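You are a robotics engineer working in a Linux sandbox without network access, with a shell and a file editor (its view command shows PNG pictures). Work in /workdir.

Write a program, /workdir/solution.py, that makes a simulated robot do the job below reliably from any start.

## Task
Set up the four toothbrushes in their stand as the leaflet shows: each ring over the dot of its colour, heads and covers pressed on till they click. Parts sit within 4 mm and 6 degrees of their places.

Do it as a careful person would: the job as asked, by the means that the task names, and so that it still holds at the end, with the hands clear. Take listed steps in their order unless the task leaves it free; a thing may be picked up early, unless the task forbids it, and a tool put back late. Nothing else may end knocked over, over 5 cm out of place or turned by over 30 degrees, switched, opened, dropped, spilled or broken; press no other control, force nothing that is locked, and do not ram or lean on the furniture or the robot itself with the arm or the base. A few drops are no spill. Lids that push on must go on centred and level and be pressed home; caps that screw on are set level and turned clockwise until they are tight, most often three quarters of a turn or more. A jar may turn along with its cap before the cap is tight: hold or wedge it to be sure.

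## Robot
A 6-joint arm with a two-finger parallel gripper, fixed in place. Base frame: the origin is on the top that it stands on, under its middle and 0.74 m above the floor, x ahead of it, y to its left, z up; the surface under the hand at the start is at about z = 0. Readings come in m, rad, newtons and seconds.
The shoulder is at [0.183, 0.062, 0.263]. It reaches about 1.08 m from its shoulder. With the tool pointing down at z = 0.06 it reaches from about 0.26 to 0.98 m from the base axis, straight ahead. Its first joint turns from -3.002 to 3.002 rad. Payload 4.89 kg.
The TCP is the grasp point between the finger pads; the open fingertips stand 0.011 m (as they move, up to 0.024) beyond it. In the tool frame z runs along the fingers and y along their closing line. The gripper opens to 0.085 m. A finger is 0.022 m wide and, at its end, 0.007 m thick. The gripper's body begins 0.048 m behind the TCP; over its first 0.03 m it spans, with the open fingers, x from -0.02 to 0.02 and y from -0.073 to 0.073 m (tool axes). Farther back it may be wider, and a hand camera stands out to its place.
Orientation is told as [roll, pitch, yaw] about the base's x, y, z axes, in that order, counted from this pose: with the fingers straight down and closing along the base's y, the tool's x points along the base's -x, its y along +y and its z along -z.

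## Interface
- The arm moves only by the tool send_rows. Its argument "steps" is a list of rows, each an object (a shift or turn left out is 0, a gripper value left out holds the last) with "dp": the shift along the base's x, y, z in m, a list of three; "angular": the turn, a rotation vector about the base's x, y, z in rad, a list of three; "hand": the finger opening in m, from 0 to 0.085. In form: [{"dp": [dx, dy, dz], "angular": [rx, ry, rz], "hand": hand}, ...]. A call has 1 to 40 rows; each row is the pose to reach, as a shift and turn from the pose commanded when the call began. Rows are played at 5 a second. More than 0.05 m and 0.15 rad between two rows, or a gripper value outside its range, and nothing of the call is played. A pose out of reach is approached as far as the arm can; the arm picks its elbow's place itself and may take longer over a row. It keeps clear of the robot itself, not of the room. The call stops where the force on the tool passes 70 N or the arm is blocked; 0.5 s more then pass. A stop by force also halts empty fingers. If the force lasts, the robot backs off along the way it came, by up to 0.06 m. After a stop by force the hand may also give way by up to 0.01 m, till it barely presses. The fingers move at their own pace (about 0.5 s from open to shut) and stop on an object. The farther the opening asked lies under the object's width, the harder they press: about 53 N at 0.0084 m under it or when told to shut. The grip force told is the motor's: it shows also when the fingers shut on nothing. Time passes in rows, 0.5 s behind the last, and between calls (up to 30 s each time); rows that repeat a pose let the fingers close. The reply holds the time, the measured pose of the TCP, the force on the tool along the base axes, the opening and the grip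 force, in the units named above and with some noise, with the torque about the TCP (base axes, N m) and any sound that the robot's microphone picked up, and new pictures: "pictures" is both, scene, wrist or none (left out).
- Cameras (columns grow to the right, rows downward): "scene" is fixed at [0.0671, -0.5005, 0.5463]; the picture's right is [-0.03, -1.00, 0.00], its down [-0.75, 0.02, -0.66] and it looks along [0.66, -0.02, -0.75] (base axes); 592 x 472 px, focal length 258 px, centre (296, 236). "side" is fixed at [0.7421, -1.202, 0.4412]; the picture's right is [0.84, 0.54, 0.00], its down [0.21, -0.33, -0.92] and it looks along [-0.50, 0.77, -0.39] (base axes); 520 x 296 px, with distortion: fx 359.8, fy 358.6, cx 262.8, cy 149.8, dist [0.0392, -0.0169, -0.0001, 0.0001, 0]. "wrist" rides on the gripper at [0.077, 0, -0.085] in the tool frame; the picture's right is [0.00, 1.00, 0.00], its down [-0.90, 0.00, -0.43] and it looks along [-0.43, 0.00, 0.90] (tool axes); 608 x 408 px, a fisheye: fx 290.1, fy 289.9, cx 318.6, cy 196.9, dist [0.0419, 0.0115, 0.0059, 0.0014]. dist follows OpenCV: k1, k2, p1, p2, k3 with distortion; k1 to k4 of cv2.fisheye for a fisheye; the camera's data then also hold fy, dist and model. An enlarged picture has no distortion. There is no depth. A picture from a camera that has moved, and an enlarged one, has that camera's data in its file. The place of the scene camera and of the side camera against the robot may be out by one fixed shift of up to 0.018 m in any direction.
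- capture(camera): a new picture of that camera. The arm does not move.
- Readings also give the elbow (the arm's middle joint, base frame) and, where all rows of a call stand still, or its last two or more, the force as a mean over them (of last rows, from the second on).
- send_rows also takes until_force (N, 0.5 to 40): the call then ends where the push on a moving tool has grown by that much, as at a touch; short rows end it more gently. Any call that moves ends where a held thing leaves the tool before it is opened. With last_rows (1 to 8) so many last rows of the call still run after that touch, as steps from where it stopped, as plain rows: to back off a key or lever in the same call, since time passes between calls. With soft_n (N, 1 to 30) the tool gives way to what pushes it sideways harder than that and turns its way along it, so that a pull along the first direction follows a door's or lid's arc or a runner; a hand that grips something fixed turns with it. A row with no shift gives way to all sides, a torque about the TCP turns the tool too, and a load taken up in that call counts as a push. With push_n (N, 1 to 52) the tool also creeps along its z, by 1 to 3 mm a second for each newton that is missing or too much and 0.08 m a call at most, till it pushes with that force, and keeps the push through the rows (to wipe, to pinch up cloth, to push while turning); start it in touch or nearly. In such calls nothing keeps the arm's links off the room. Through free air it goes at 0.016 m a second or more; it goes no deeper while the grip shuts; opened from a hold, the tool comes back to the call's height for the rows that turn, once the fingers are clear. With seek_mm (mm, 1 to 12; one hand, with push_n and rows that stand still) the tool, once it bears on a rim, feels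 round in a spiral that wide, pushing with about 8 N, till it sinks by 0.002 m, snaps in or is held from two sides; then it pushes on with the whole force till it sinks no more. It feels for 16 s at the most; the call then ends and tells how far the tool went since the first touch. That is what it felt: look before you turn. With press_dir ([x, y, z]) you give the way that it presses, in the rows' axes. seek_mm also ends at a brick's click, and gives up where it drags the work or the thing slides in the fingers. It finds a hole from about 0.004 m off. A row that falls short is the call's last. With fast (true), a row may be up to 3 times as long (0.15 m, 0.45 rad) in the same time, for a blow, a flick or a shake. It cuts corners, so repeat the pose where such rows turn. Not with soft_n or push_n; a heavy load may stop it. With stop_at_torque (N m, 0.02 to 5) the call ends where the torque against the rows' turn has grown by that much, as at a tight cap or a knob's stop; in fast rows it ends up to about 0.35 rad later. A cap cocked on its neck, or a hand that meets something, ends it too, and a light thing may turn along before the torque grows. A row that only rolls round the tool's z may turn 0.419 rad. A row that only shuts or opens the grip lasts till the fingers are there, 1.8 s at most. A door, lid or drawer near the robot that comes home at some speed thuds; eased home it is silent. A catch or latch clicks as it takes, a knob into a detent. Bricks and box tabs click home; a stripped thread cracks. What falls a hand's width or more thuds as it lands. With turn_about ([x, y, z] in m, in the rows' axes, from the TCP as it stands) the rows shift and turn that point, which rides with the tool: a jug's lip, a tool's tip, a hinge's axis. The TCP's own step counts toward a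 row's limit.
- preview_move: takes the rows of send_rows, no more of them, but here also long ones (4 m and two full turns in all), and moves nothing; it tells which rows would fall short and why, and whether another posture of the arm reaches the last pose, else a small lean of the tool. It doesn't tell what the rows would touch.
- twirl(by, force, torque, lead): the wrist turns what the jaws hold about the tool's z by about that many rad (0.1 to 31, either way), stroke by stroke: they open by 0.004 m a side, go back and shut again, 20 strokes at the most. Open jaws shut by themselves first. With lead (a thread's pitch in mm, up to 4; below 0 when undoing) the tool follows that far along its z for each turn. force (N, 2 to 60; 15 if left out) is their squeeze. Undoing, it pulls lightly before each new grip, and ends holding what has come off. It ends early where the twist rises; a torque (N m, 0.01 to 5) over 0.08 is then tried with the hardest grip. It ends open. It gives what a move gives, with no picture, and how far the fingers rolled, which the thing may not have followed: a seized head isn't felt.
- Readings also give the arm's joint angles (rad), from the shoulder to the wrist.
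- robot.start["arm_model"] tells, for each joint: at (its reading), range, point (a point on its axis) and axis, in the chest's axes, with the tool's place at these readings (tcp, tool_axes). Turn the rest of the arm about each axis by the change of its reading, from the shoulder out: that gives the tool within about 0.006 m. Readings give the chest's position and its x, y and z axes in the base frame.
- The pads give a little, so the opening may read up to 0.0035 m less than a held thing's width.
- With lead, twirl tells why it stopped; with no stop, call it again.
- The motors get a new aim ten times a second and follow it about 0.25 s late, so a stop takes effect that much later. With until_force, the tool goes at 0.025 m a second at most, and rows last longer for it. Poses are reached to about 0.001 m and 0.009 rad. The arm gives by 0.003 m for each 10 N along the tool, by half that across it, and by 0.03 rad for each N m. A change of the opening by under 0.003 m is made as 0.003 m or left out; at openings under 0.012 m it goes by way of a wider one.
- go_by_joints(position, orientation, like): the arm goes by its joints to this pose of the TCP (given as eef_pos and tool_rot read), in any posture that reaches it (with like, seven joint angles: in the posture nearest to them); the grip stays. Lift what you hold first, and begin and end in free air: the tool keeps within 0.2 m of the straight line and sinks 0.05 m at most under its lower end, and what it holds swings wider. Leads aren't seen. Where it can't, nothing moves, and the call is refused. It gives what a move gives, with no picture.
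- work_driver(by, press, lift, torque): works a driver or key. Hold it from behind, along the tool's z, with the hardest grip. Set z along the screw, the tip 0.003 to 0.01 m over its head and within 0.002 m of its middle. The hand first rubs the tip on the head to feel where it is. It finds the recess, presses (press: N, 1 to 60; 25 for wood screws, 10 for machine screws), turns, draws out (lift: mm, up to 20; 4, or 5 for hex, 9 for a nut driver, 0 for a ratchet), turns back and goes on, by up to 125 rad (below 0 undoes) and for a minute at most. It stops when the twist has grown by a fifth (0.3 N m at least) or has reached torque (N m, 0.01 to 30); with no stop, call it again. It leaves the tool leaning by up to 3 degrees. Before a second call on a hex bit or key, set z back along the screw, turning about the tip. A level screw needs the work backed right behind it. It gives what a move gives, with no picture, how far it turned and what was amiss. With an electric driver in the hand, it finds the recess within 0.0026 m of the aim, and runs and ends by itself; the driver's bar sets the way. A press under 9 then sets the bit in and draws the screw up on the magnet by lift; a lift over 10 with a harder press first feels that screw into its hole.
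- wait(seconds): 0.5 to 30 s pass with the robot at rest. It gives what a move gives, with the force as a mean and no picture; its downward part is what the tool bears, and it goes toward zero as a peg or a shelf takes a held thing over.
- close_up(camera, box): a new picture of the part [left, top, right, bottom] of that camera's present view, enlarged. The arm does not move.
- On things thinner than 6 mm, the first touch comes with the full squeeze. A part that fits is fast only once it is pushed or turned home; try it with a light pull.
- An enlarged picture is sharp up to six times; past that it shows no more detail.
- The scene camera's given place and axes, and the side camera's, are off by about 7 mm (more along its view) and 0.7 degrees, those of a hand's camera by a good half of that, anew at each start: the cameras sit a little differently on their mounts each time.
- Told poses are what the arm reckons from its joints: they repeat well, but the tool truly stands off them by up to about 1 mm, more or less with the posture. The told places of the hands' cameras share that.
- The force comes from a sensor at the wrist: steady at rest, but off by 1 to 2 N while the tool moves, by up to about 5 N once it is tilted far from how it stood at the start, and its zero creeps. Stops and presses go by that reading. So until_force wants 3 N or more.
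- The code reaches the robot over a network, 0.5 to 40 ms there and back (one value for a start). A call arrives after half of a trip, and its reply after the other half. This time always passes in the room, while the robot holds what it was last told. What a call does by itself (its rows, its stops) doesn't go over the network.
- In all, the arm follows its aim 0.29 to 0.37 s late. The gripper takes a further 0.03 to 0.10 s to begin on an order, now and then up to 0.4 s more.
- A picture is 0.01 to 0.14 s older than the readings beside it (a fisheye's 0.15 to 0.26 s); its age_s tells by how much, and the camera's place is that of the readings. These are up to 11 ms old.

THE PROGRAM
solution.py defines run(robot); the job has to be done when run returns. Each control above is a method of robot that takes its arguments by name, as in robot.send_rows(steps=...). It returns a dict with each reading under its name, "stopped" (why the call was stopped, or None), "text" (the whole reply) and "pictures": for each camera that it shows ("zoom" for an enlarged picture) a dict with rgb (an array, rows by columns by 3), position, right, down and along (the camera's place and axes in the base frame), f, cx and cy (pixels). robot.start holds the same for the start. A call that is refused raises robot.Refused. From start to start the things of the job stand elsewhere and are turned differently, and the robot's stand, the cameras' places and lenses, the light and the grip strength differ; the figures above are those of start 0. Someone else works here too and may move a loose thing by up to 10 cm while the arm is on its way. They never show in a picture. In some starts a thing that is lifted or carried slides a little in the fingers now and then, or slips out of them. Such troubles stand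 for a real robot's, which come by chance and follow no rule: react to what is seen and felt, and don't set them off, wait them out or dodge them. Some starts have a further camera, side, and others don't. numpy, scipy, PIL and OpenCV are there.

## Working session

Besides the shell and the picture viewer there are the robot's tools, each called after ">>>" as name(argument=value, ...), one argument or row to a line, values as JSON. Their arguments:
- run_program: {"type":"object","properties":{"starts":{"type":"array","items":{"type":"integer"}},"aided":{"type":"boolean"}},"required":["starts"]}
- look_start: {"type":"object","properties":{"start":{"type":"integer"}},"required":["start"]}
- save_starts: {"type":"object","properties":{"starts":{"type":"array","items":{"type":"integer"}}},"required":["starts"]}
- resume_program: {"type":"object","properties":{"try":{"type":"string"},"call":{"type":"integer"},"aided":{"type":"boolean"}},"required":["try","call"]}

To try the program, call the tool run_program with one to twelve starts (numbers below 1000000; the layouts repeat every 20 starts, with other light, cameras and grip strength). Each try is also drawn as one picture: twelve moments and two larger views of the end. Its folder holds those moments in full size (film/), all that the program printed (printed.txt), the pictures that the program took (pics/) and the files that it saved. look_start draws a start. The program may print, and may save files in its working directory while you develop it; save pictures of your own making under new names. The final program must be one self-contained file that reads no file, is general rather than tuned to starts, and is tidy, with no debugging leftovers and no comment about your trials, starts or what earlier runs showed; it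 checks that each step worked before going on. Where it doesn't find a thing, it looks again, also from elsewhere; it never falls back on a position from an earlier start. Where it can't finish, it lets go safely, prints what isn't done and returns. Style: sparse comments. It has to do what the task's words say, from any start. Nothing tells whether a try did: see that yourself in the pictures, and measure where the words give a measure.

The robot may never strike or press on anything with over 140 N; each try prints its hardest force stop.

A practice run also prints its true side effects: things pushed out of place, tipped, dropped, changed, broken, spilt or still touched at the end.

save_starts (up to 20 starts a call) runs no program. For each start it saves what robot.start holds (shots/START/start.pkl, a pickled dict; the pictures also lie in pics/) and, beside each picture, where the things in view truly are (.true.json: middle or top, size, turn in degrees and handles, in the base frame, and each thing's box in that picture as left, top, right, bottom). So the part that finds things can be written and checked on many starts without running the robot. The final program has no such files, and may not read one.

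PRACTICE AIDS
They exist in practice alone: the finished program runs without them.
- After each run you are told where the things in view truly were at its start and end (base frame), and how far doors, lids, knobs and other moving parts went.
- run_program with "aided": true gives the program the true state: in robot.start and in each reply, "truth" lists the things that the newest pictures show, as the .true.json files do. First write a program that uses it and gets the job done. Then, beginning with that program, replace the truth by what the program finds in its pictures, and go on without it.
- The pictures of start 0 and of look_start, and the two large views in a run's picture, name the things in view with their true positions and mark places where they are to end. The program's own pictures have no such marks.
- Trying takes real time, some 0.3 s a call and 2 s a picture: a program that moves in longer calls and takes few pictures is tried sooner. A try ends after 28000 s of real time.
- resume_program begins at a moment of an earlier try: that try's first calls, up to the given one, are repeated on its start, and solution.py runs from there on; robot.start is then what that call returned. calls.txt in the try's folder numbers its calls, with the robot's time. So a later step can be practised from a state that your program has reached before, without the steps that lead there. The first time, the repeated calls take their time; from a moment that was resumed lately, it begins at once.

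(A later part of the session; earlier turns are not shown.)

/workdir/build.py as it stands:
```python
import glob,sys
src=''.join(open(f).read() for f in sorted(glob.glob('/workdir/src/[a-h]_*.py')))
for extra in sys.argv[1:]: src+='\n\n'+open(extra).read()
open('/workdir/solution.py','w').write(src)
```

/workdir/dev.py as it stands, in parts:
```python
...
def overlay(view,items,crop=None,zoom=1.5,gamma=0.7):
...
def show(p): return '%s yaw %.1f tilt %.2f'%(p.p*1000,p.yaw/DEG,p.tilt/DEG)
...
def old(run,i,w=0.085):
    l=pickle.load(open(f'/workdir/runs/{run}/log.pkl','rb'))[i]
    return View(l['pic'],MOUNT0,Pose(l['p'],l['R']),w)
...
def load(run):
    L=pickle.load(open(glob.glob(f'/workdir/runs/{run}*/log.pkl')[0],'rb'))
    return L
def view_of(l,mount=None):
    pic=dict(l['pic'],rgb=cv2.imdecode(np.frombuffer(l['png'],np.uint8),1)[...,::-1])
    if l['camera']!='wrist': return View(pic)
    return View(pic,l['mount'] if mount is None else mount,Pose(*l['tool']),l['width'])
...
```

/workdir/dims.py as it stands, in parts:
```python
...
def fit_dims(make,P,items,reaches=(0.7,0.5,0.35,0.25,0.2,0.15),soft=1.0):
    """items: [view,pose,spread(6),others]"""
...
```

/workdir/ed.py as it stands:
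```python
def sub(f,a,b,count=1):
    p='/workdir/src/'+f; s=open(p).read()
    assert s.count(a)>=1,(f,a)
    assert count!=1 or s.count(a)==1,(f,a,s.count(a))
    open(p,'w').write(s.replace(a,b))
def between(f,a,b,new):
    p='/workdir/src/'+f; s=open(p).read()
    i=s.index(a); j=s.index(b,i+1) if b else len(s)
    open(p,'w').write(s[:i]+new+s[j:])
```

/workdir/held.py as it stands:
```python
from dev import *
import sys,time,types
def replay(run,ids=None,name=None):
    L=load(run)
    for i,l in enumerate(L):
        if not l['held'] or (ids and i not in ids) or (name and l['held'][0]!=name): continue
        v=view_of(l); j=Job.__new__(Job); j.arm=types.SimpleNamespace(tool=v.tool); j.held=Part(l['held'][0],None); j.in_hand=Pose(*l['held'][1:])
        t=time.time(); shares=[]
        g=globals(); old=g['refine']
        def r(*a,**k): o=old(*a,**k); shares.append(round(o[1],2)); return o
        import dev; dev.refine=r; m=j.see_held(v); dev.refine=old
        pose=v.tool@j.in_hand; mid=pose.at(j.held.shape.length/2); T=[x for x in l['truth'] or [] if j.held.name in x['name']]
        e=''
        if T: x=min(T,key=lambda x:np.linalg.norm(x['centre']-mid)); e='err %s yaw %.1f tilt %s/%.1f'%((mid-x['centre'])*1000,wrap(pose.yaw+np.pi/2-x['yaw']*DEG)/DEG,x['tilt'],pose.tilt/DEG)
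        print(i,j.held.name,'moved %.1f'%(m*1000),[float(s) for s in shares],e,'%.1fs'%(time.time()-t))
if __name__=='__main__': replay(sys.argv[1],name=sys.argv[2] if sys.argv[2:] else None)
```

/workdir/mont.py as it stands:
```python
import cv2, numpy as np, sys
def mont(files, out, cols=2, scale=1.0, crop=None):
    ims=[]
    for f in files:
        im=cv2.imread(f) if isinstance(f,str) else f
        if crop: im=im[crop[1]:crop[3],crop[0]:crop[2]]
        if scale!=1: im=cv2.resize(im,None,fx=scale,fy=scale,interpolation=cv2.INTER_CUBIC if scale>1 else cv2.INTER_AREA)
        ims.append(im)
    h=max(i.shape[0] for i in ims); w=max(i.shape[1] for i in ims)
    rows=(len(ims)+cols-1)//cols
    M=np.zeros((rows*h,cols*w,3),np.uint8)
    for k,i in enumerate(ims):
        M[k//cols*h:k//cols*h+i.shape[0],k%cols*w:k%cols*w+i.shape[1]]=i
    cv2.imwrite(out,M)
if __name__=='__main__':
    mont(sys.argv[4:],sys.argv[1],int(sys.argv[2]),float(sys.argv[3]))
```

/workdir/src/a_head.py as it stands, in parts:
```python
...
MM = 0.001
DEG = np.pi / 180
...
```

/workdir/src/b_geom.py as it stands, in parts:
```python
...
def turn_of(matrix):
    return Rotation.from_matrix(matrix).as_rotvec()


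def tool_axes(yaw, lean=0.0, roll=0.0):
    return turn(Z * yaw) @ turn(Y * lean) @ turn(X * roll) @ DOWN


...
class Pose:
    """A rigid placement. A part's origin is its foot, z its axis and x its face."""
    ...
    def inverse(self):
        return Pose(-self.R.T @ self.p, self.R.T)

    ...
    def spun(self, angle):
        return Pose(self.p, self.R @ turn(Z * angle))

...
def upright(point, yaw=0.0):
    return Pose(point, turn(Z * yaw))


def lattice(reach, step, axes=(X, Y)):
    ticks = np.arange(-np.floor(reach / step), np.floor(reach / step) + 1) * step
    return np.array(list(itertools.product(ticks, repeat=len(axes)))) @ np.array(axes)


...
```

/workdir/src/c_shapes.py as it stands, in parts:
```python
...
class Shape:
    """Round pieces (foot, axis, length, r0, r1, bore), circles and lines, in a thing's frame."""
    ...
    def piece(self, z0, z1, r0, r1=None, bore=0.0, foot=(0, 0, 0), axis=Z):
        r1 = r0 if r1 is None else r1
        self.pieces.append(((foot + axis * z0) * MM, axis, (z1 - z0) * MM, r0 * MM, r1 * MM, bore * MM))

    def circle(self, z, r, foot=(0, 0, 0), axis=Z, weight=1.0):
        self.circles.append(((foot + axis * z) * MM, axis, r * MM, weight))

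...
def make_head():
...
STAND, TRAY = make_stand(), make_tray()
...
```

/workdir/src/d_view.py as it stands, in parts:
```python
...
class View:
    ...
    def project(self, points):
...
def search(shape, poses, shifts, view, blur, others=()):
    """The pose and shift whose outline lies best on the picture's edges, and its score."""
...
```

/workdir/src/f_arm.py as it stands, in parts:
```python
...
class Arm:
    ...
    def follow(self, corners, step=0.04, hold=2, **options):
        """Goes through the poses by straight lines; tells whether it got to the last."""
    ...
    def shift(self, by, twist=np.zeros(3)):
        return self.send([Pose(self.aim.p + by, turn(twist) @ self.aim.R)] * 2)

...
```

View /workdir/v/a.png

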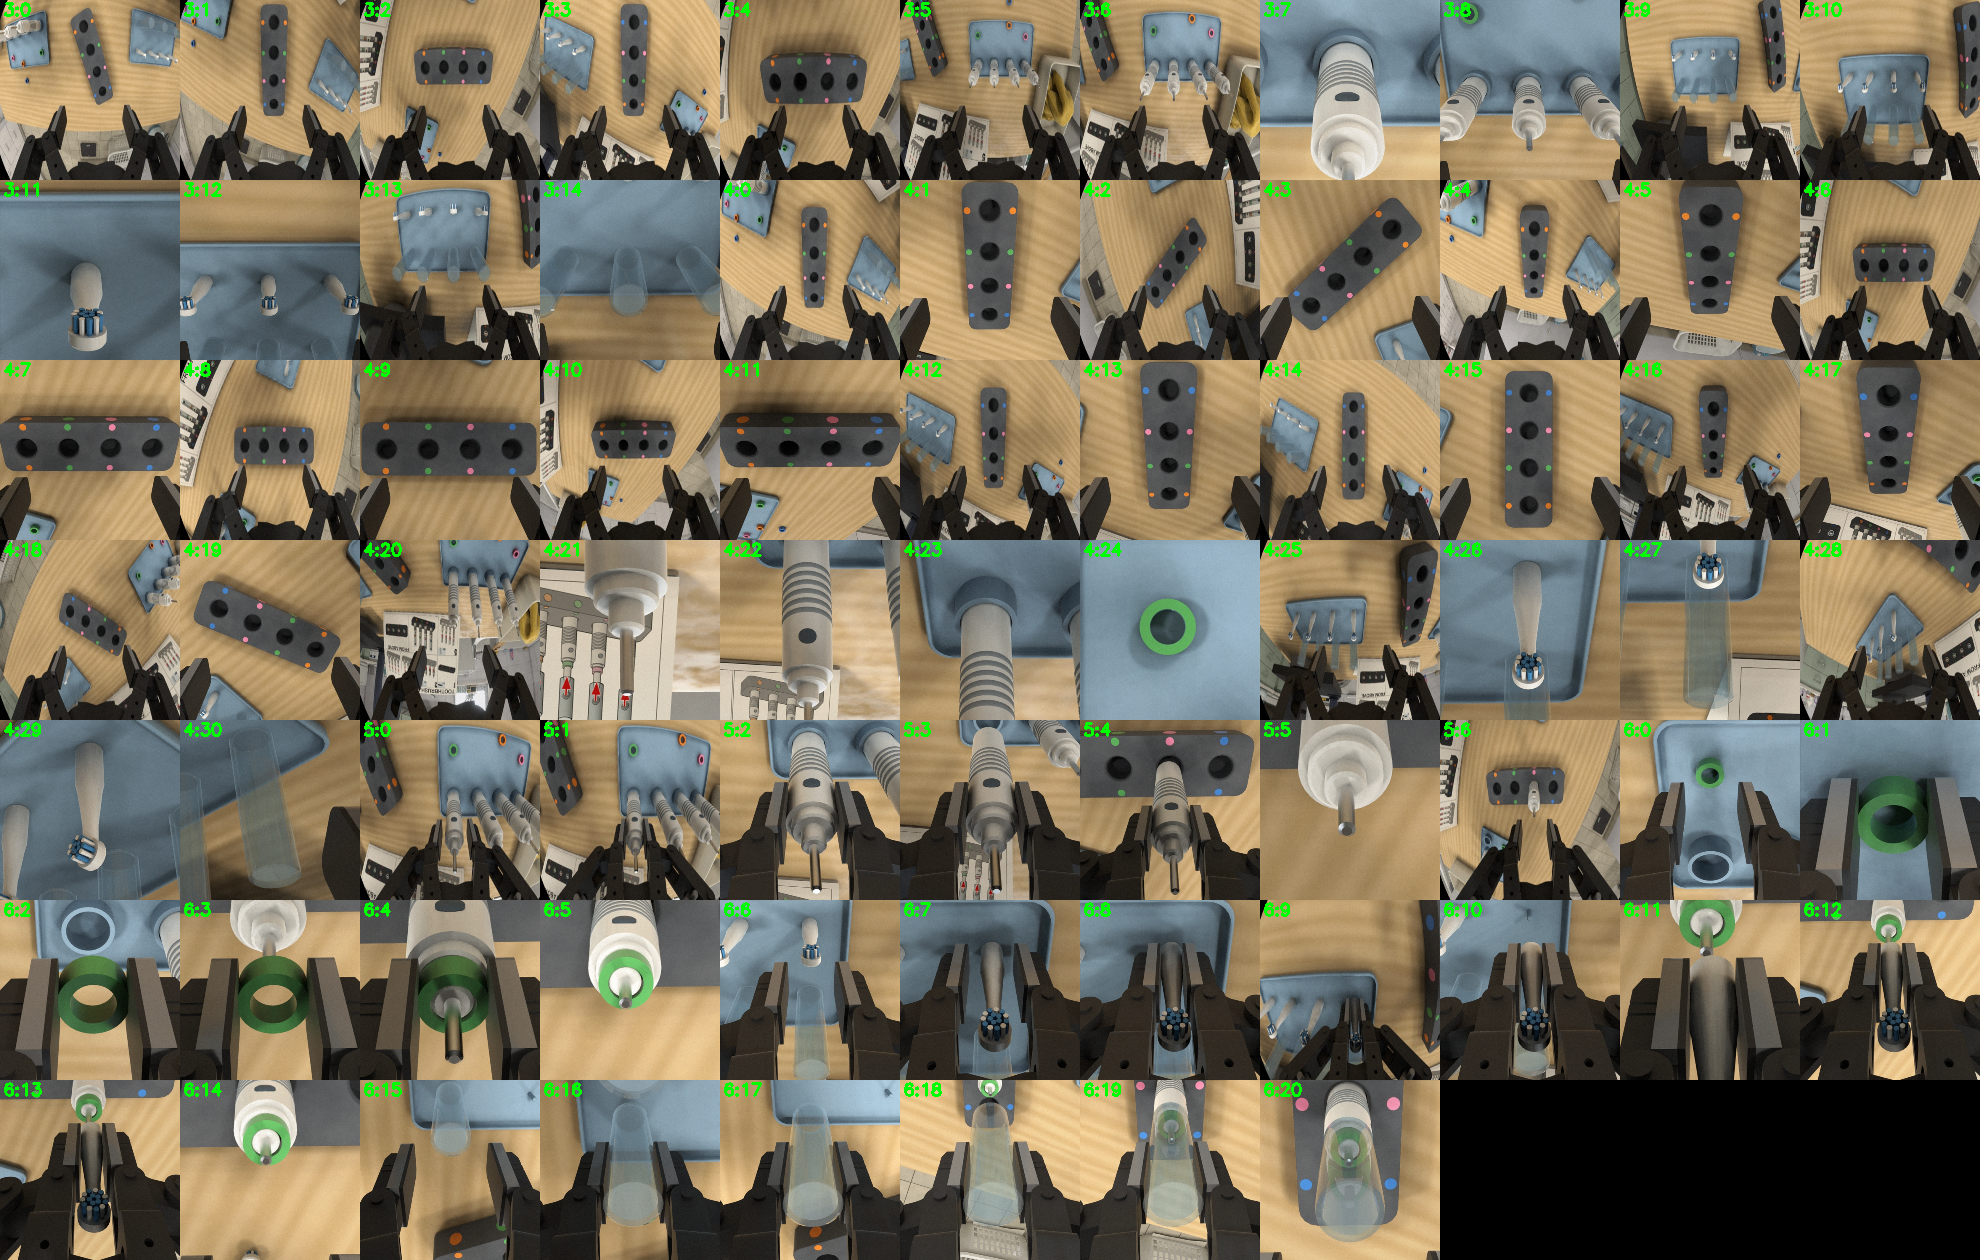

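```bash
cd /workdir && sed -i 's/^MOUNT0=.*/MOUNT0=np.r_[np.radians([0.02,0.73,0.43]),np.array([-1.9,2.3,-3.27])\/1000]/' dev.py && cat > t7.py <<'E'
from dims import *
L=load('017')
def head(r0,z1,r2,z2,r3,zd,rd,xb,xf,xt,Ro,Ri,rt,ph):
    s=Shape(66,6.5)
    for p in ((0,z1,r0),(z1,z2,r0,r2),(z2,54,r2,r3)): s.piece(*p)
    s.circle(0,r0,weight=3); d=np.array([0,0,zd])
    s.piece(xb,xf,rd,foot=d,axis=X); s.circle(xb,rd,d,X,weight=1.5); s.circle(xf,rd,d,X,weight=1.5)
    for count,r,a0 in ((11,Ro,0),(5,Ri,ph)):
        for a in np.arange(count)*2*np.pi/count+a0:
            f=d+r*np.array([0,np.cos(a),np.sin(a)]); s.piece(xf,xt,rt,foot=f,axis=X); s.circle(xt,rt,f,X,weight=.5)
    return s
P=dict(r0=6.55,z1=23,r2=3.5,z2=44,r3=3.4,zd=59.3,rd=6.4,xb=-2.6,xf=2,xt=8.6,Ro=4.5,Ri=2.1,rt=1.0,ph=0.3)
ST=(0.002,0.002,1e-4,2e-3,2e-3,.005)
items=[]
def add(v,pose,sp,r=3): items.append([v,search(head(**P),[pose],lattice(r*MM,.3*MM),v,.3*MM)[0],sp,()])
for i in (39,44): add(view_of(L[i]),upright(L[i]['fits'][0][1]),ST)
for run,i in (('003_start0',11),('004_start0',26),('004_start0',29)):
    v=old(run,i); ys=[y for y in (-.3,-.24,-.18,-.12)]
    y=min(ys,key=lambda y:np.linalg.norm(v.project(np.array([.3235,y,.035]))-304)); add(v,upright((.3235,y,.0044)),ST)
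P=fit_dims(head,P,items,(.7,.5,.5,.35,.35,.25,.2,.15))
for i,k in ((40,39),(45,44)):
    l=L[i]; v=view_of(l); n,p,R=l['held']; pose=(v.tool@Pose(p,R)).spun(-L[k]['fits'][0][2][1,0]); add(v,pose,(0.002,0.002,3e-4,.005,.005,.01),2)
P=fit_dims(head,P,items,(.5,.35,.35,.25,.2,.15,.15))
for it in items: print(show(it[1]))
mont([overlay(it[0],[(head(**P),it[1])],600) for it in items[1:]],'v/a.png',3)
E
python3 t7.py
```

```text
r0=6.62(0.03) z1=22.91(0.89) r2=3.39(0.10) z2=43.73(0.71) r3=3.43(0.20) zd=58.60(0.10) rd=6.52(0.02) xb=-2.72(0.10) xf=1.95(0.09) xt=7.91(0.08) Ro=4.38(0.03) Ri=1.83(0.05) rt=1.00(0.02) ph=-0.00(0.03) share 0.72
r0=6.63(0.02) z1=22.69(0.76) r2=3.35(0.08) z2=43.35(0.60) r3=3.44(0.18) zd=58.58(0.10) rd=6.50(0.02) xb=-2.74(0.10) xf=1.93(0.09) xt=7.90(0.08) Ro=4.37(0.02) Ri=1.82(0.04) rt=1.00(0.01) ph=0.00(0.02) share 0.70
[ 323.14 -299.44    4.4 ] yaw 0.0 tilt 0.02
[ 323.35 -239.74    4.39] yaw -0.0 tilt 0.01
[ 323.22 -239.23    4.41] yaw -0.0 tilt 0.02
[ 323.97 -299.44    4.42] yaw -0.0 tilt 0.12
[ 322.99 -299.37    4.37] yaw 0.0 tilt 0.09
[ 434.73 -445.41  182.43] yaw 108.5 tilt 0.23
[ 379.32 -469.58  183.03] yaw 113.8 tilt 0.21
```

View /workdir/v/a.png

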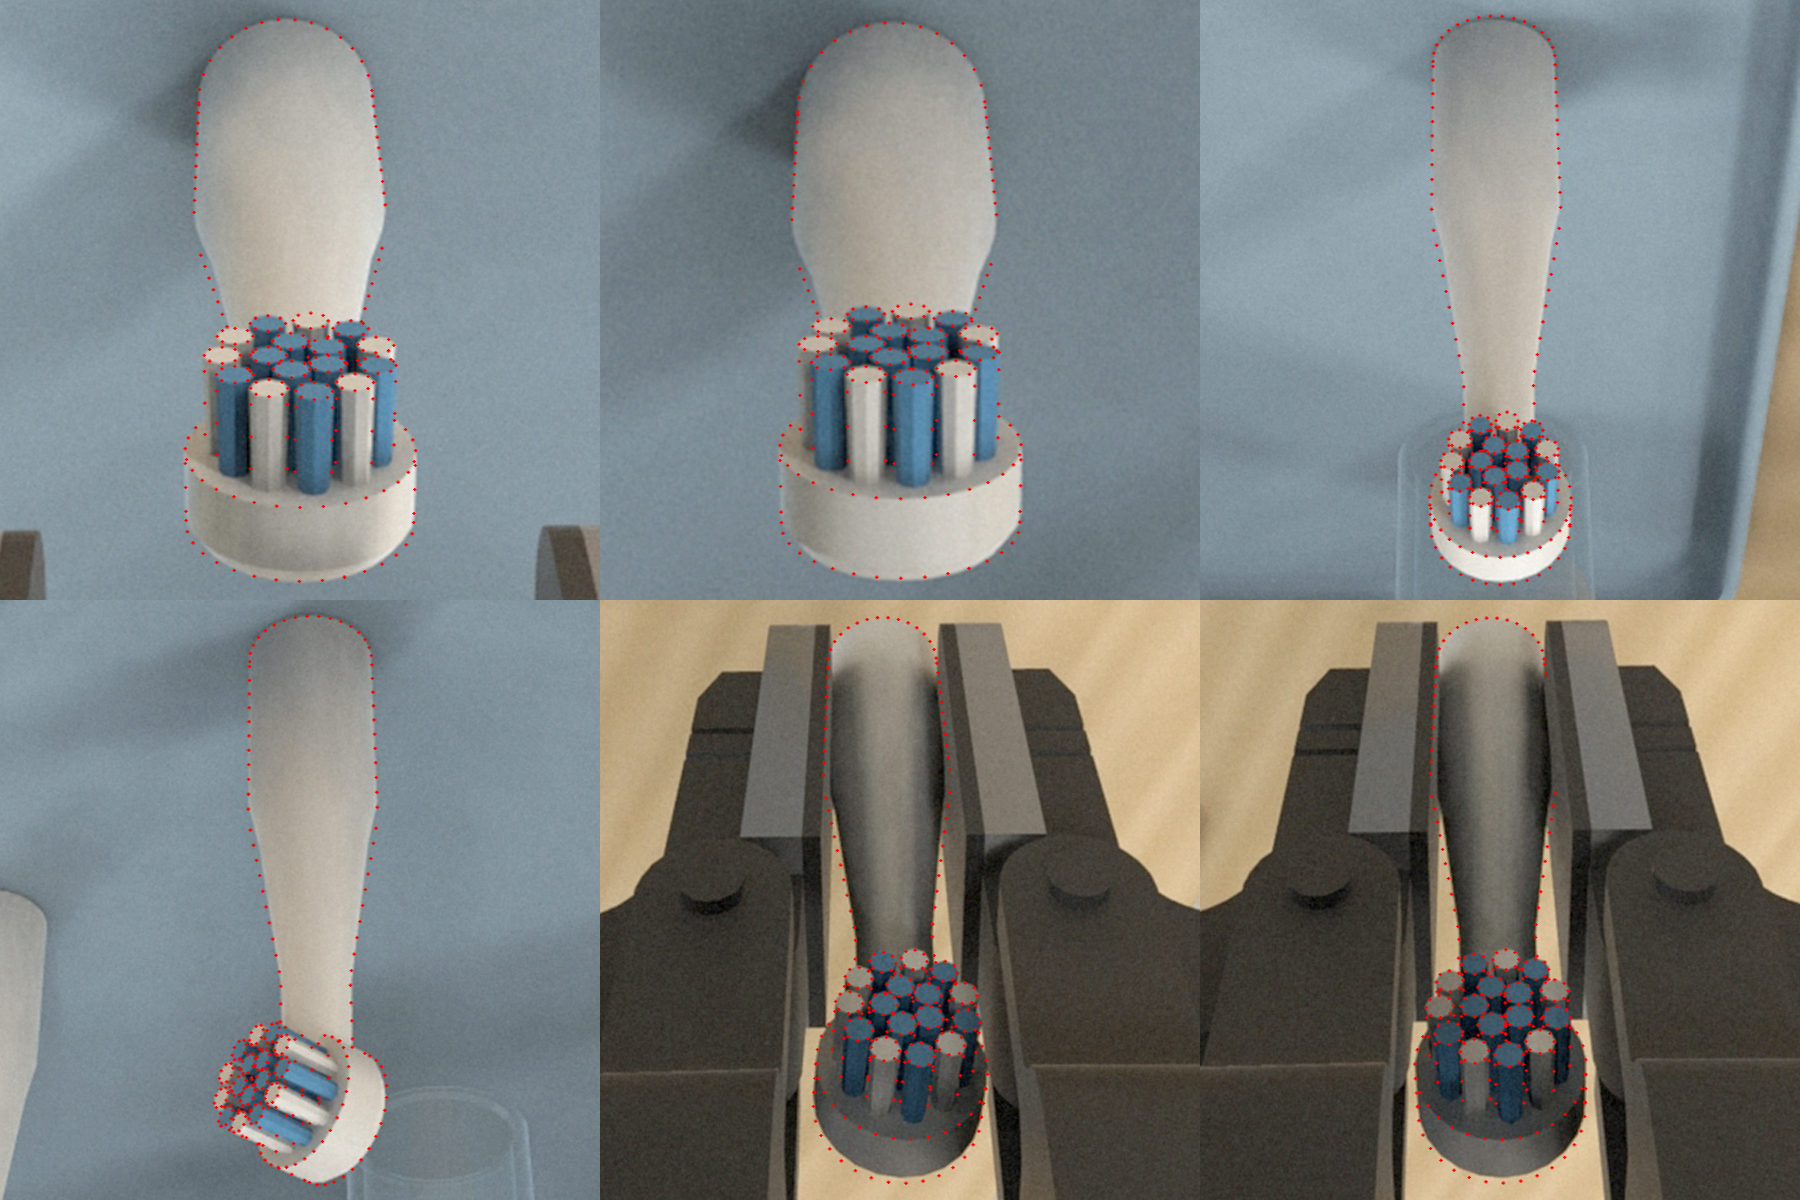

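```bash
cd /workdir && cat > t7.py <<'E'
from dims import *
def cover(r,h,ri,hi,rt):
    s=Shape(86,r,clear=True); s.piece(0,h,r); s.piece(0,hi,ri)
    for z,q in ((0,r),(0,ri),(hi,ri),(h,rt)): s.circle(z,q)
    return s
P=dict(r=13.0,h=85.5,ri=10.6,hi=83.5,rt=13)
ST=(0.002,0.002,1e-4,2e-3,2e-3,.005); items=[]
def add(v,pose,sp,r=3): items.append([v,search(cover(**P),[pose],lattice(r*MM,.3*MM),v,.3*MM)[0],sp,()])
for run,i,w in (('003_start0',14,.085),('004_start0',27,.085),('004_start0',30,.085),('006_start0',15,.045),('006_start0',16,.0255)):
    v=old(run,i,w); ys=[y for y in (-.3,-.24,-.18,-.12)]
    y=min(ys,key=lambda y:np.linalg.norm(v.project(np.array([.247,y,.047]))-304)); add(v,upright((.247,y,.0044)),ST)
P=fit_dims(cover,P,items,(.7,.5,.5,.35,.35,.25,.2,.15))
rel=items[-1][0].tool.inverse()@items[-1][1]
for i in (17,18,19):
    v=old('006_start0',i,.0255); add(v,v.tool@rel,(0.002,0.002,3e-4,.005,.005,.01),2)
P=fit_dims(cover,P,items,(.5,.35,.35,.25,.2,.15,.15))
for it in items: print(show(it[1]))
def stretch(im):
    im=im.astype(np.float32); m=cv2.GaussianBlur(im,(0,0),25); return np.clip((cv2.GaussianBlur(im,(0,0),1)-m)*3+m,0,255).astype(np.uint8)
for it in items: it[0].rgb=stretch(it[0].rgb)
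mont([overlay(it[0],[(cover(**P),it[1])],660) for it in [items[k] for k in (1,2,3,4,5,6)]],'v/a.png',3)
E
python3 t7.py
```

```text
r=12.98(0.04) h=84.71(0.10) ri=10.61(0.03) hi=82.66(0.10) rt=12.56(0.04) share 0.40
r=13.01(0.03) h=84.52(0.09) ri=10.64(0.02) hi=82.43(0.08) rt=12.60(0.03) share 0.45
[ 247.6  -239.37    4.38] yaw 0.0 tilt 0.07
[ 248.39 -299.48    4.39] yaw 0.0 tilt 0.03
[ 247.6  -299.77    4.4 ] yaw 0.0 tilt 0.09
[ 247.36 -298.66    4.39] yaw 0.0 tilt 0.11
[ 247.16 -298.58    4.42] yaw -0.0 tilt 0.10
[ 247.19 -298.3    69.19] yaw -0.0 tilt 0.17
[ 378.06 -469.85  208.83] yaw 112.5 tilt 0.25
[ 378.2  -469.86  121.86] yaw 112.5 tilt 0.37
```

View /workdir/v/a.png

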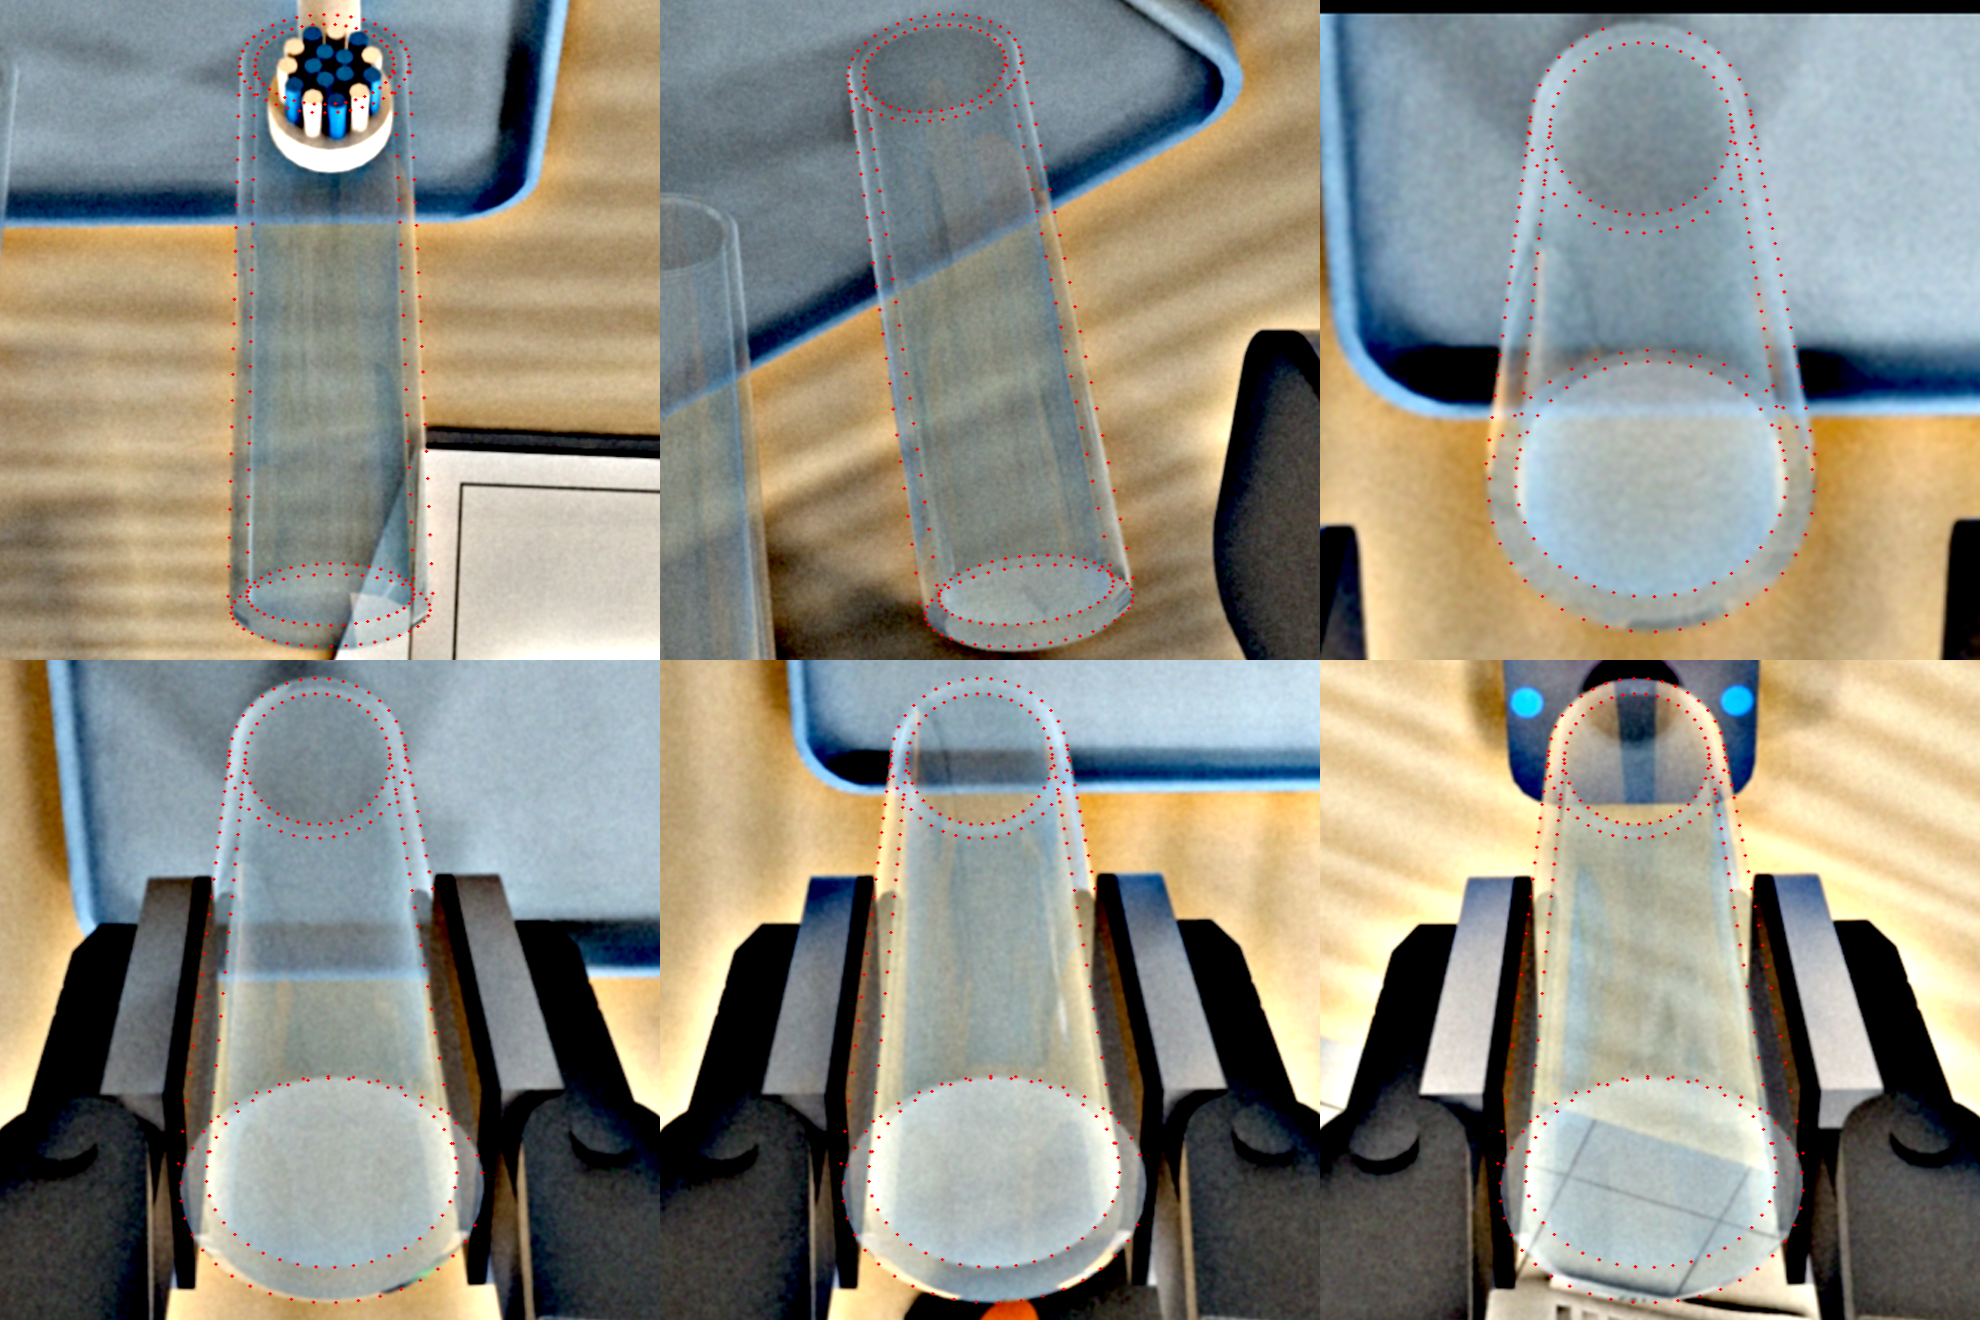

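```bash
cd /workdir && python3 - <<'E'
from ed import *
between('c_shapes.py','def make_head','STAND, TRAY =','''def make_head():
    s = Shape(65.5, 6.6)
    for piece in ((0, 23, 6.6), (23, 30, 6.6, 5.35), (30, 37, 5.35, 4.3), (37, 43.5, 4.3, 3.4), (43.5, 54, 3.4)):
        s.piece(*piece)
    s.circle(0, 6.6, weight=3)
    disc = np.array([0, 0, 58.6])
    s.piece(-2.7, 1.95, 6.5, foot=disc, axis=X)
    s.circle(-2.7, 6.5, disc, X, weight=1.5)
    s.circle(1.95, 6.5, disc, X, weight=1.5)
    for count, r in ((11, 4.37), (5, 1.82)):
        for a in np.arange(count) * 2 * np.pi / count:
            foot = disc + r * np.array([0, np.cos(a), np.sin(a)])
            s.piece(1.95, 7.9, 1.0, foot=foot, axis=X)
            s.circle(7.9, 1.0, foot, X, weight=0.5)
    return s


def make_cover():
    s = Shape(86, 13, clear=True)
    s.piece(0, 84.5, 13)
    s.piece(0, 82.4, 10.6)
    for z, r, weight in ((0, 13, 1), (0, 10.6, 1), (82.4, 10.6, 1), (84.5, 12.6, 2)):
        s.circle(z, r, weight=weight)
    return s


''')
E
sed -n 168,183p runs/017_start0/calls.txt | cut -c1-400; ls runs/017_start0; python3 held.py 017 head
```

```text
168 280.5 s send_rows
169 281.4 s send_rows
170 282.4 s send_rows
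171 283.4 s send_rows
172 284.4 s send_rows
173 285.4 s send_rows
174 286.4 s send_rows
175 287.5 s send_rows
176 288.3 s send_rows
177 289.3 s send_rows
178 290.4 s send_rows
179 291.4 s send_rows
180 292.4 s send_rows
181 293.4 s send_rows
182 294.4 s send_rows
183 295.2 s send_rows
calls.txt
film
film.png
log.pkl
pics
printed.txt
solution.py
trace.txt
40 head moved 3.2 [0.64] err [-0.25  0.39  0.07] yaw 0.1 tilt 0/0.3 0.4s
41 head moved 5.4 [0.45, 0.65] err [ 0.33 -1.29 -1.57] yaw 0.1 tilt 3/2.2 0.6s
42 head moved 8.1 [0.47, 0.64] err [-0.18  0.26 -0.62] yaw -0.5 tilt 3/0.2 0.7s
45 head moved 2.3 [0.69] err [0.31 0.53 0.73] yaw -0.1 tilt 0/0.2 0.3s
46 head moved 5.2 [0.41, 0.41, 0.67] err [0.3  0.07 0.07] yaw 0.1 tilt 3/2.9 0.9s
```

```bash
cd /workdir && cat > x2.py <<'E'
def run(robot):
    np.set_printoptions(precision=2,suppress=True,linewidth=200)
    arm=Arm(robot); goal=Pose((0.431,-0.4405,0.195),tool_axes(-67.5*DEG))
    arm.follow([goal]); f=open('exp.txt','w')
    def go(d,t):
        b=arm.tool; r=arm.shift(np.array(d)*MM,np.array(t)*DEG)
        print(d,t,'->',(arm.tool.p-b.p)*1000,turn_of(arm.tool.R@b.R.T)/DEG,'at',arm.tool.p*1000,r['joint angles'],file=f)
    O=(0,0,0)
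    for d in [(0,1,0)]*3+[(0,-1,0)]*3+[(0,1,0),(0,-1,0)]*2+[(1,0,0)]*2+[(-1,0,0)]*2+[(0,.25,0)]*8+[(.25,0,0)]*8: go(d,O)
    for t in [(.5,0,0)]*3+[(-.5,0,0)]*3+[(0,.5,0)]*2+[(0,-.5,0)]*2+[(.125,0,0)]*8: go(O,t)
    for d,t in [((0,1,0),(.5,0,0)),((0,-1,0),(-.5,0,0))]*2+[((0,1,0),(-.5,0,0)),((0,-1,0),(.5,0,0))]*2: go(d,t)
E
python3 build.py x2.py
```

```text
(no output)
```

>>> run_program(
  starts=[0],
  aided=true,
)

```text
start 0: the program ran to its end; ended at 59 s after 57 calls; force stops 0; side effects: none; picture: runs/018_start0/film.png
truly, at the start (base frame, m): toothbrush stand middle [0.351, -0.481, 0.018], turned -157.0 degrees; toothbrush handle middle [0.247, -0.88, 0.078], turned 90.0 degrees; blue marker ring middle [0.409, -0.815, 0.004], turned 111.0 degrees; toothbrush handle middle [0.247, -0.82, 0.078], turned 90.0 degrees; pink marker ring middle [0.323, -0.88, 0.008], turned 90.0 degrees; toothbrush handle middle [0.247, -0.76, 0.078], turned 90.0 degrees; green marker ring middle [0.323, -0.7, 0.008], turned 90.0 degrees; toothbrush handle middle [0.247, -0.7, 0.078], turned 90.0 degrees; orange marker ring middle [0.348, -0.815, 0.008], turned -17.0 degrees; sonic brush head middle [0.324, -0.3, 0.037], turned 90.0 degrees; travel cover middle [0.247, -0.3, 0.047], turned 90.0 degrees; sonic brush head middle [0.324, -0.24, 0.037], turned 90.0 degrees; travel cover middle [0.247, -0.24, 0.047], turned 90.0 degrees; sonic brush head middle [0.324, -0.18, 0.037], turned 90.0 degrees; travel cover middle [0.247, -0.18, 0.047], turned 90.0 degrees; sonic brush head middle [0.324, -0.12, 0.037], turned 90.0 degrees
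truly, at the end (base frame, m): toothbrush stand middle [0.351, -0.481, 0.018], turned -157.0 degrees; toothbrush handle middle [0.247, -0.88, 0.078], turned 90.0 degrees; blue marker ring middle [0.409, -0.815, 0.004], turned 111.0 degrees; toothbrush handle middle [0.247, -0.82, 0.078], turned 90.0 degrees; pink marker ring middle [0.323, -0.88, 0.008], turned 90.0 degrees; toothbrush handle middle [0.247, -0.76, 0.078], turned 90.0 degrees; green marker ring middle [0.323, -0.7, 0.008], turned 90.0 degrees; toothbrush handle middle [0.247, -0.7, 0.078], turned 90.0 degrees; orange marker ring middle [0.348, -0.815, 0.008], turned -17.0 degrees; sonic brush head middle [0.324, -0.3, 0.037], turned 90.0 degrees; travel cover middle [0.247, -0.3, 0.047], turned 90.0 degrees; sonic brush head middle [0.324, -0.24, 0.037], turned 90.0 degrees; travel cover middle [0.247, -0.24, 0.047], turned 90.0 degrees; sonic brush head middle [0.324, -0.18, 0.037], turned 90.0 degrees; travel cover middle [0.247, -0.18, 0.047], turned 90.0 degrees; sonic brush head middle [0.324, -0.12, 0.037], turned 90.0 degrees
```

```bash
cd /workdir && cat runs/018*/exp.txt; python3 build.py dbg.py
```

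```text
(0, 1, 0) (0, 0, 0) -> [0.  1.2 0.1] [-0.    0.    0.11] at [ 430.8 -439.5  195.4] [-1.107, 0.333, 0.0, 1.855, 2.19, 1.567, 0.07]
(0, 1, 0) (0, 0, 0) -> [-0.1  0.8  0.1] [0. 0. 0.] at [ 430.7 -438.7  195.5] [-1.107, 0.333, 0.0, 1.857, 2.19, 1.567, 0.072]
(0, 1, 0) (0, 0, 0) -> [0.1 1.1 0. ] [0. 0. 0.] at [ 430.8 -437.6  195.5] [-1.105, 0.332, 0.0, 1.859, 2.19, 1.567, 0.072]
(0, -1, 0) (0, 0, 0) -> [ 0.  -0.9 -0.2] [0. 0. 0.] at [ 430.8 -438.5  195.3] [-1.107, 0.333, 0.0, 1.857, 2.19, 1.567, 0.072]
(0, -1, 0) (0, 0, 0) -> [ 0.  -1.1 -0.1] [0. 0. 0.] at [ 430.8 -439.6  195.2] [-1.107, 0.335, 0.0, 1.855, 2.19, 1.567, 0.07]
(0, -1, 0) (0, 0, 0) -> [ 0.2 -1.   0. ] [0. 0. 0.] at [ 431.  -440.6  195.2] [-1.108, 0.337, 0.0, 1.852, 2.189, 1.567, 0.07]
(0, 1, 0) (0, 0, 0) -> [-0.2  1.2 -0.1] [0. 0. 0.] at [ 430.8 -439.4  195.1] [-1.107, 0.335, 0.0, 1.855, 2.19, 1.567, 0.07]
(0, -1, 0) (0, 0, 0) -> [ 0.1 -1.1  0. ] [0. 0. 0.] at [ 430.9 -440.5  195.1] [-1.108, 0.337, 0.0, 1.852, 2.189, 1.567, 0.07]
(0, 1, 0) (0, 0, 0) -> [0.  0.9 0.2] [0. 0. 0.] at [ 430.9 -439.6  195.3] [-1.107, 0.335, 0.0, 1.855, 2.19, 1.567, 0.07]
(0, -1, 0) (0, 0, 0) -> [ 0.  -0.9 -0.4] [0. 0. 0.] at [ 430.9 -440.5  194.9] [-1.108, 0.337, 0.0, 1.852, 2.189, 1.567, 0.07]
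(1, 0, 0) (0, 0, 0) -> [ 1.  -0.1  0. ] [0. 0. 0.] at [ 431.9 -440.6  194.9] [-1.107, 0.339, 0.0, 1.85, 2.189, 1.567, 0.072]
(1, 0, 0) (0, 0, 0) -> [ 0.8 -0.1  0.1] [0. 0. 0.] at [ 432.7 -440.7  195. ] [-1.105, 0.339, 0.0, 1.848, 2.189, 1.567, 0.073]
(-1, 0, 0) (0, 0, 0) -> [-0.8  0.3  0. ] [0. 0. 0.] at [ 431.9 -440.4  195. ] [-1.107, 0.337, 0.0, 1.85, 2.189, 1.567, 0.072]
(-1, 0, 0) (0, 0, 0) -> [-1.1 -0.1 -0.1] [0. 0. 0.] at [ 430.8 -440.5  194.9] [-1.108, 0.337, 0.0, 1.854, 2.19, 1.567, 0.07]
(0, 0.25, 0) (0, 0, 0) -> [0. 0. 0.] [0. 0. 0.] at [ 430.8 -440.5  194.9] [-1.108, 0.337, 0.0, 1.854, 2.19, 1.567, 0.07]
(0, 0.25, 0) (0, 0, 0) -> [0. 0. 0.] [0. 0. 0.] at [ 430.8 -440.5  194.9] [-1.108, 0.337, 0.0, 1.854, 2.19, 1.567, 0.07]
(0, 0.25, 0) (0, 0, 0) -> [0. 0. 0.] [0. 0. 0.] at [ 430.8 -440.5  194.9] [-1.108, 0.337, 0.0, 1.854, 2.19, 1.567, 0.07]
(0, 0.25, 0) (0, 0, 0) -> [0.1 1.  0.1] [0. 0. 0.] at [ 430.9 -439.5  195. ] [-1.107, 0.335, 0.0, 1.855, 2.19, 1.567, 0.07]
(0, 0.25, 0) (0, 0, 0) -> [0. 0. 0.] [0. 0. 0.] at [ 430.9 -439.5  195. ] [-1.107, 0.335, 0.0, 1.855, 2.19, 1.567, 0.07]
(0, 0.25, 0) (0, 0, 0) -> [0. 0. 0.] [0. 0. 0.] at [ 430.9 -439.5  195. ] [-1.107, 0.335, 0.0, 1.855, 2.19, 1.567, 0.07]
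(0, 0.25, 0) (0, 0, 0) -> [0. 0. 0.] [0. 0. 0.] at [ 430.9 -439.5  195. ] [-1.107, 0.335, 0.0, 1.855, 2.19, 1.567, 0.07]
(0, 0.25, 0) (0, 0, 0) -> [0. 0. 0.] [0. 0. 0.] at [ 430.9 -439.5  195. ] [-1.107, 0.335, 0.0, 1.855, 2.19, 1.567, 0.07]
(0.25, 0, 0) (0, 0, 0) -> [0. 0. 0.] [0. 0. 0.] at [ 430.9 -439.5  195. ] [-1.107, 0.335, 0.0, 1.855, 2.19, 1.567, 0.07]
(0.25, 0, 0) (0, 0, 0) -> [0. 0. 0.] [0. 0. 0.] at [ 430.9 -439.5  195. ] [-1.107, 0.335, 0.0, 1.855, 2.19, 1.567, 0.07]
(0.25, 0, 0) (0, 0, 0) -> [ 1.1  0.9 -0.1] [0. 0. 0.] at [ 432.  -438.6  194.9] [-1.105, 0.335, 0.0, 1.855, 2.19, 1.567, 0.073]
(0.25, 0, 0) (0, 0, 0) -> [ 0.   0.  -0.1] [0. 0. 0.] at [ 432.  -438.6  194.8] [-1.105, 0.335, 0.0, 1.855, 2.19, 1.567, 0.073]
(0.25, 0, 0) (0, 0, 0) -> [0. 0. 0.] [0. 0. 0.] at [ 432.  -438.6  194.8] [-1.105, 0.335, 0.0, 1.855, 2.19, 1.567, 0.073]
(0.25, 0, 0) (0, 0, 0) -> [-0.1  0.   0. ] [0. 0. 0.] at [ 431.9 -438.6  194.8] [-1.105, 0.335, 0.0, 1.855, 2.19, 1.567, 0.073]
(0.25, 0, 0) (0, 0, 0) -> [0.1 0.  0. ] [0. 0. 0.] at [ 432.  -438.6  194.8] [-1.105, 0.335, 0.0, 1.855, 2.19, 1.567, 0.073]
(0.25, 0, 0) (0, 0, 0) -> [ 0.8 -0.1 -0.1] [0. 0. 0.] at [ 432.8 -438.7  194.7] [-1.103, 0.337, 0.0, 1.854, 2.19, 1.567, 0.075]
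(0, 0, 0) (0.5, 0, 0) -> [-0.1 -0.1  0. ] [ 0.56 -0.01 -0.06] at [ 432.7 -438.8  194.7] [-1.105, 0.339, 0.0, 1.848, 2.18, 1.562, 0.072]
(0, 0, 0) (0.5, 0, 0) -> [ 0.  -0.1  0. ] [ 0.38 -0.03  0.06] at [ 432.7 -438.9  194.7] [-1.107, 0.34, 0.0, 1.841, 2.168, 1.559, 0.07]
(0, 0, 0) (0.5, 0, 0) -> [-0.4 -0.6  0.1] [0.43 0.3  0.  ] at [ 432.3 -439.5  194.8] [-1.107, 0.344, 0.0, 1.834, 2.155, 1.562, 0.07]
(0, 0, 0) (-0.5, 0, 0) -> [-0.1  0.3  0. ] [-0.51  0.04  0.  ] at [ 432.2 -439.2  194.8] [-1.105, 0.342, 0.0, 1.841, 2.166, 1.566, 0.072]
(0, 0, 0) (-0.5, 0, 0) -> [0.1 0.  0. ] [-0.56  0.01 -0.05] at [ 432.3 -439.2  194.8] [-1.103, 0.339, 0.0, 1.847, 2.178, 1.569, 0.073]
(0, 0, 0) (-0.5, 0, 0) -> [0.  0.1 0. ] [-0.46  0.06  0.  ] at [ 432.3 -439.1  194.8] [-1.101, 0.337, 0.0, 1.852, 2.189, 1.574, 0.077]
(0, 0, 0) (0, 0.5, 0) -> [ 0.1  0.1 -0.1] [0.03 0.38 0.  ] at [ 432.4 -439.   194.7] [-1.098, 0.34, 0.0, 1.848, 2.182, 1.581, 0.079]
(0, 0, 0) (0, 0.5, 0) -> [0.1 0.  0. ] [0.01 0.56 0.06] at [ 432.5 -439.   194.7] [-1.094, 0.342, 0.0, 1.843, 2.176, 1.59, 0.082]
(0, 0, 0) (0, -0.5, 0) -> [-0.1  0.   1. ] [ 0.04 -0.54 -0.06] at [ 432.4 -439.   195.7] [-1.098, 0.339, 0.0, 1.847, 2.18, 1.581, 0.079]
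(0, 0, 0) (0, -0.5, 0) -> [-0.1  0.   0. ] [-0.08 -0.41  0.06] at [ 432.3 -439.   195.7] [-1.101, 0.335, 0.0, 1.852, 2.187, 1.574, 0.075]
(0, 0, 0) (0.125, 0, 0) -> [ 0.   0.1 -0.1] [0. 0. 0.] at [ 432.3 -438.9  195.6] [-1.101, 0.335, 0.0, 1.852, 2.187, 1.574, 0.075]
(0, 0, 0) (0.125, 0, 0) -> [ 0.  -0.1 -0.1] [ 0.56 -0.01 -0.  ] at [ 432.3 -439.   195.5] [-1.103, 0.339, 0.0, 1.845, 2.176, 1.569, 0.073]
(0, 0, 0) (0.125, 0, 0) -> [0.  0.  0.1] [0. 0. 0.] at [ 432.3 -439.   195.6] [-1.103, 0.339, 0.0, 1.847, 2.176, 1.569, 0.073]
(0, 0, 0) (0.125, 0, 0) -> [0. 0. 0.] [0. 0. 0.] at [ 432.3 -439.   195.6] [-1.103, 0.339, 0.0, 1.847, 2.176, 1.569, 0.073]
(0, 0, 0) (0.125, 0, 0) -> [0. 0. 0.] [0. 0. 0.] at [ 432.3 -439.   195.6] [-1.103, 0.339, 0.0, 1.847, 2.176, 1.569, 0.073]
(0, 0, 0) (0.125, 0, 0) -> [ 0.  -0.1  0. ] [ 0.41 -0.08 -0.  ] at [ 432.3 -439.1  195.6] [-1.105, 0.34, 0.0, 1.84, 2.164, 1.566, 0.072]
(0, 0, 0) (0.125, 0, 0) -> [0. 0. 0.] [0. 0. 0.] at [ 432.3 -439.1  195.6] [-1.105, 0.34, 0.0, 1.84, 2.164, 1.566, 0.072]
(0, 0, 0) (0.125, 0, 0) -> [0. 0. 0.] [0. 0. 0.] at [ 432.3 -439.1  195.6] [-1.105, 0.34, 0.0, 1.84, 2.164, 1.566, 0.072]
(0, 1, 0) (0.5, 0, 0) -> [ 0.   0.7 -0.1] [ 0.54  0.04 -0.  ] at [ 432.3 -438.4  195.5] [-1.107, 0.342, 0.0, 1.836, 2.155, 1.562, 0.072]
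(0, -1, 0) (-0.5, 0, 0) -> [-0.1 -0.6 -0.1] [-0.51  0.04  0.  ] at [ 432.2 -439.   195.4] [-1.105, 0.34, 0.0, 1.84, 2.164, 1.566, 0.072]
(0, 1, 0) (0.5, 0, 0) -> [0.1 0.8 0.1] [ 0.51 -0.04 -0.  ] at [ 432.3 -438.2  195.5] [-1.107, 0.342, 0.0, 1.836, 2.155, 1.562, 0.072]
(0, -1, 0) (-0.5, 0, 0) -> [ 0.  -0.6  0. ] [-0.51  0.04  0.  ] at [ 432.3 -438.8  195.5] [-1.105, 0.34, 0.0, 1.84, 2.164, 1.566, 0.072]
(0, 1, 0) (-0.5, 0, 0) -> [0.  0.8 0. ] [-0.44  0.    0.  ] at [ 432.3 -438.   195.5] [-1.101, 0.337, 0.0, 1.848, 2.176, 1.569, 0.075]
(0, -1, 0) (0.5, 0, 0) -> [-0.1 -0.9 -0.3] [ 0.44 -0.   -0.  ] at [ 432.2 -438.9  195.2] [-1.105, 0.34, 0.0, 1.84, 2.166, 1.566, 0.072]
(0, 1, 0) (-0.5, 0, 0) -> [0.1 1.1 0.3] [-0.49 -0.02  0.  ] at [ 432.3 -437.8  195.5] [-1.101, 0.337, 0.0, 1.848, 2.178, 1.569, 0.075]
(0, -1, 0) (0.5, 0, 0) -> [ 0.  -1.  -0.1] [ 0.49  0.02 -0.06] at [ 432.3 -438.8  195.4] [-1.105, 0.34, 0.0, 1.841, 2.166, 1.566, 0.072]
```

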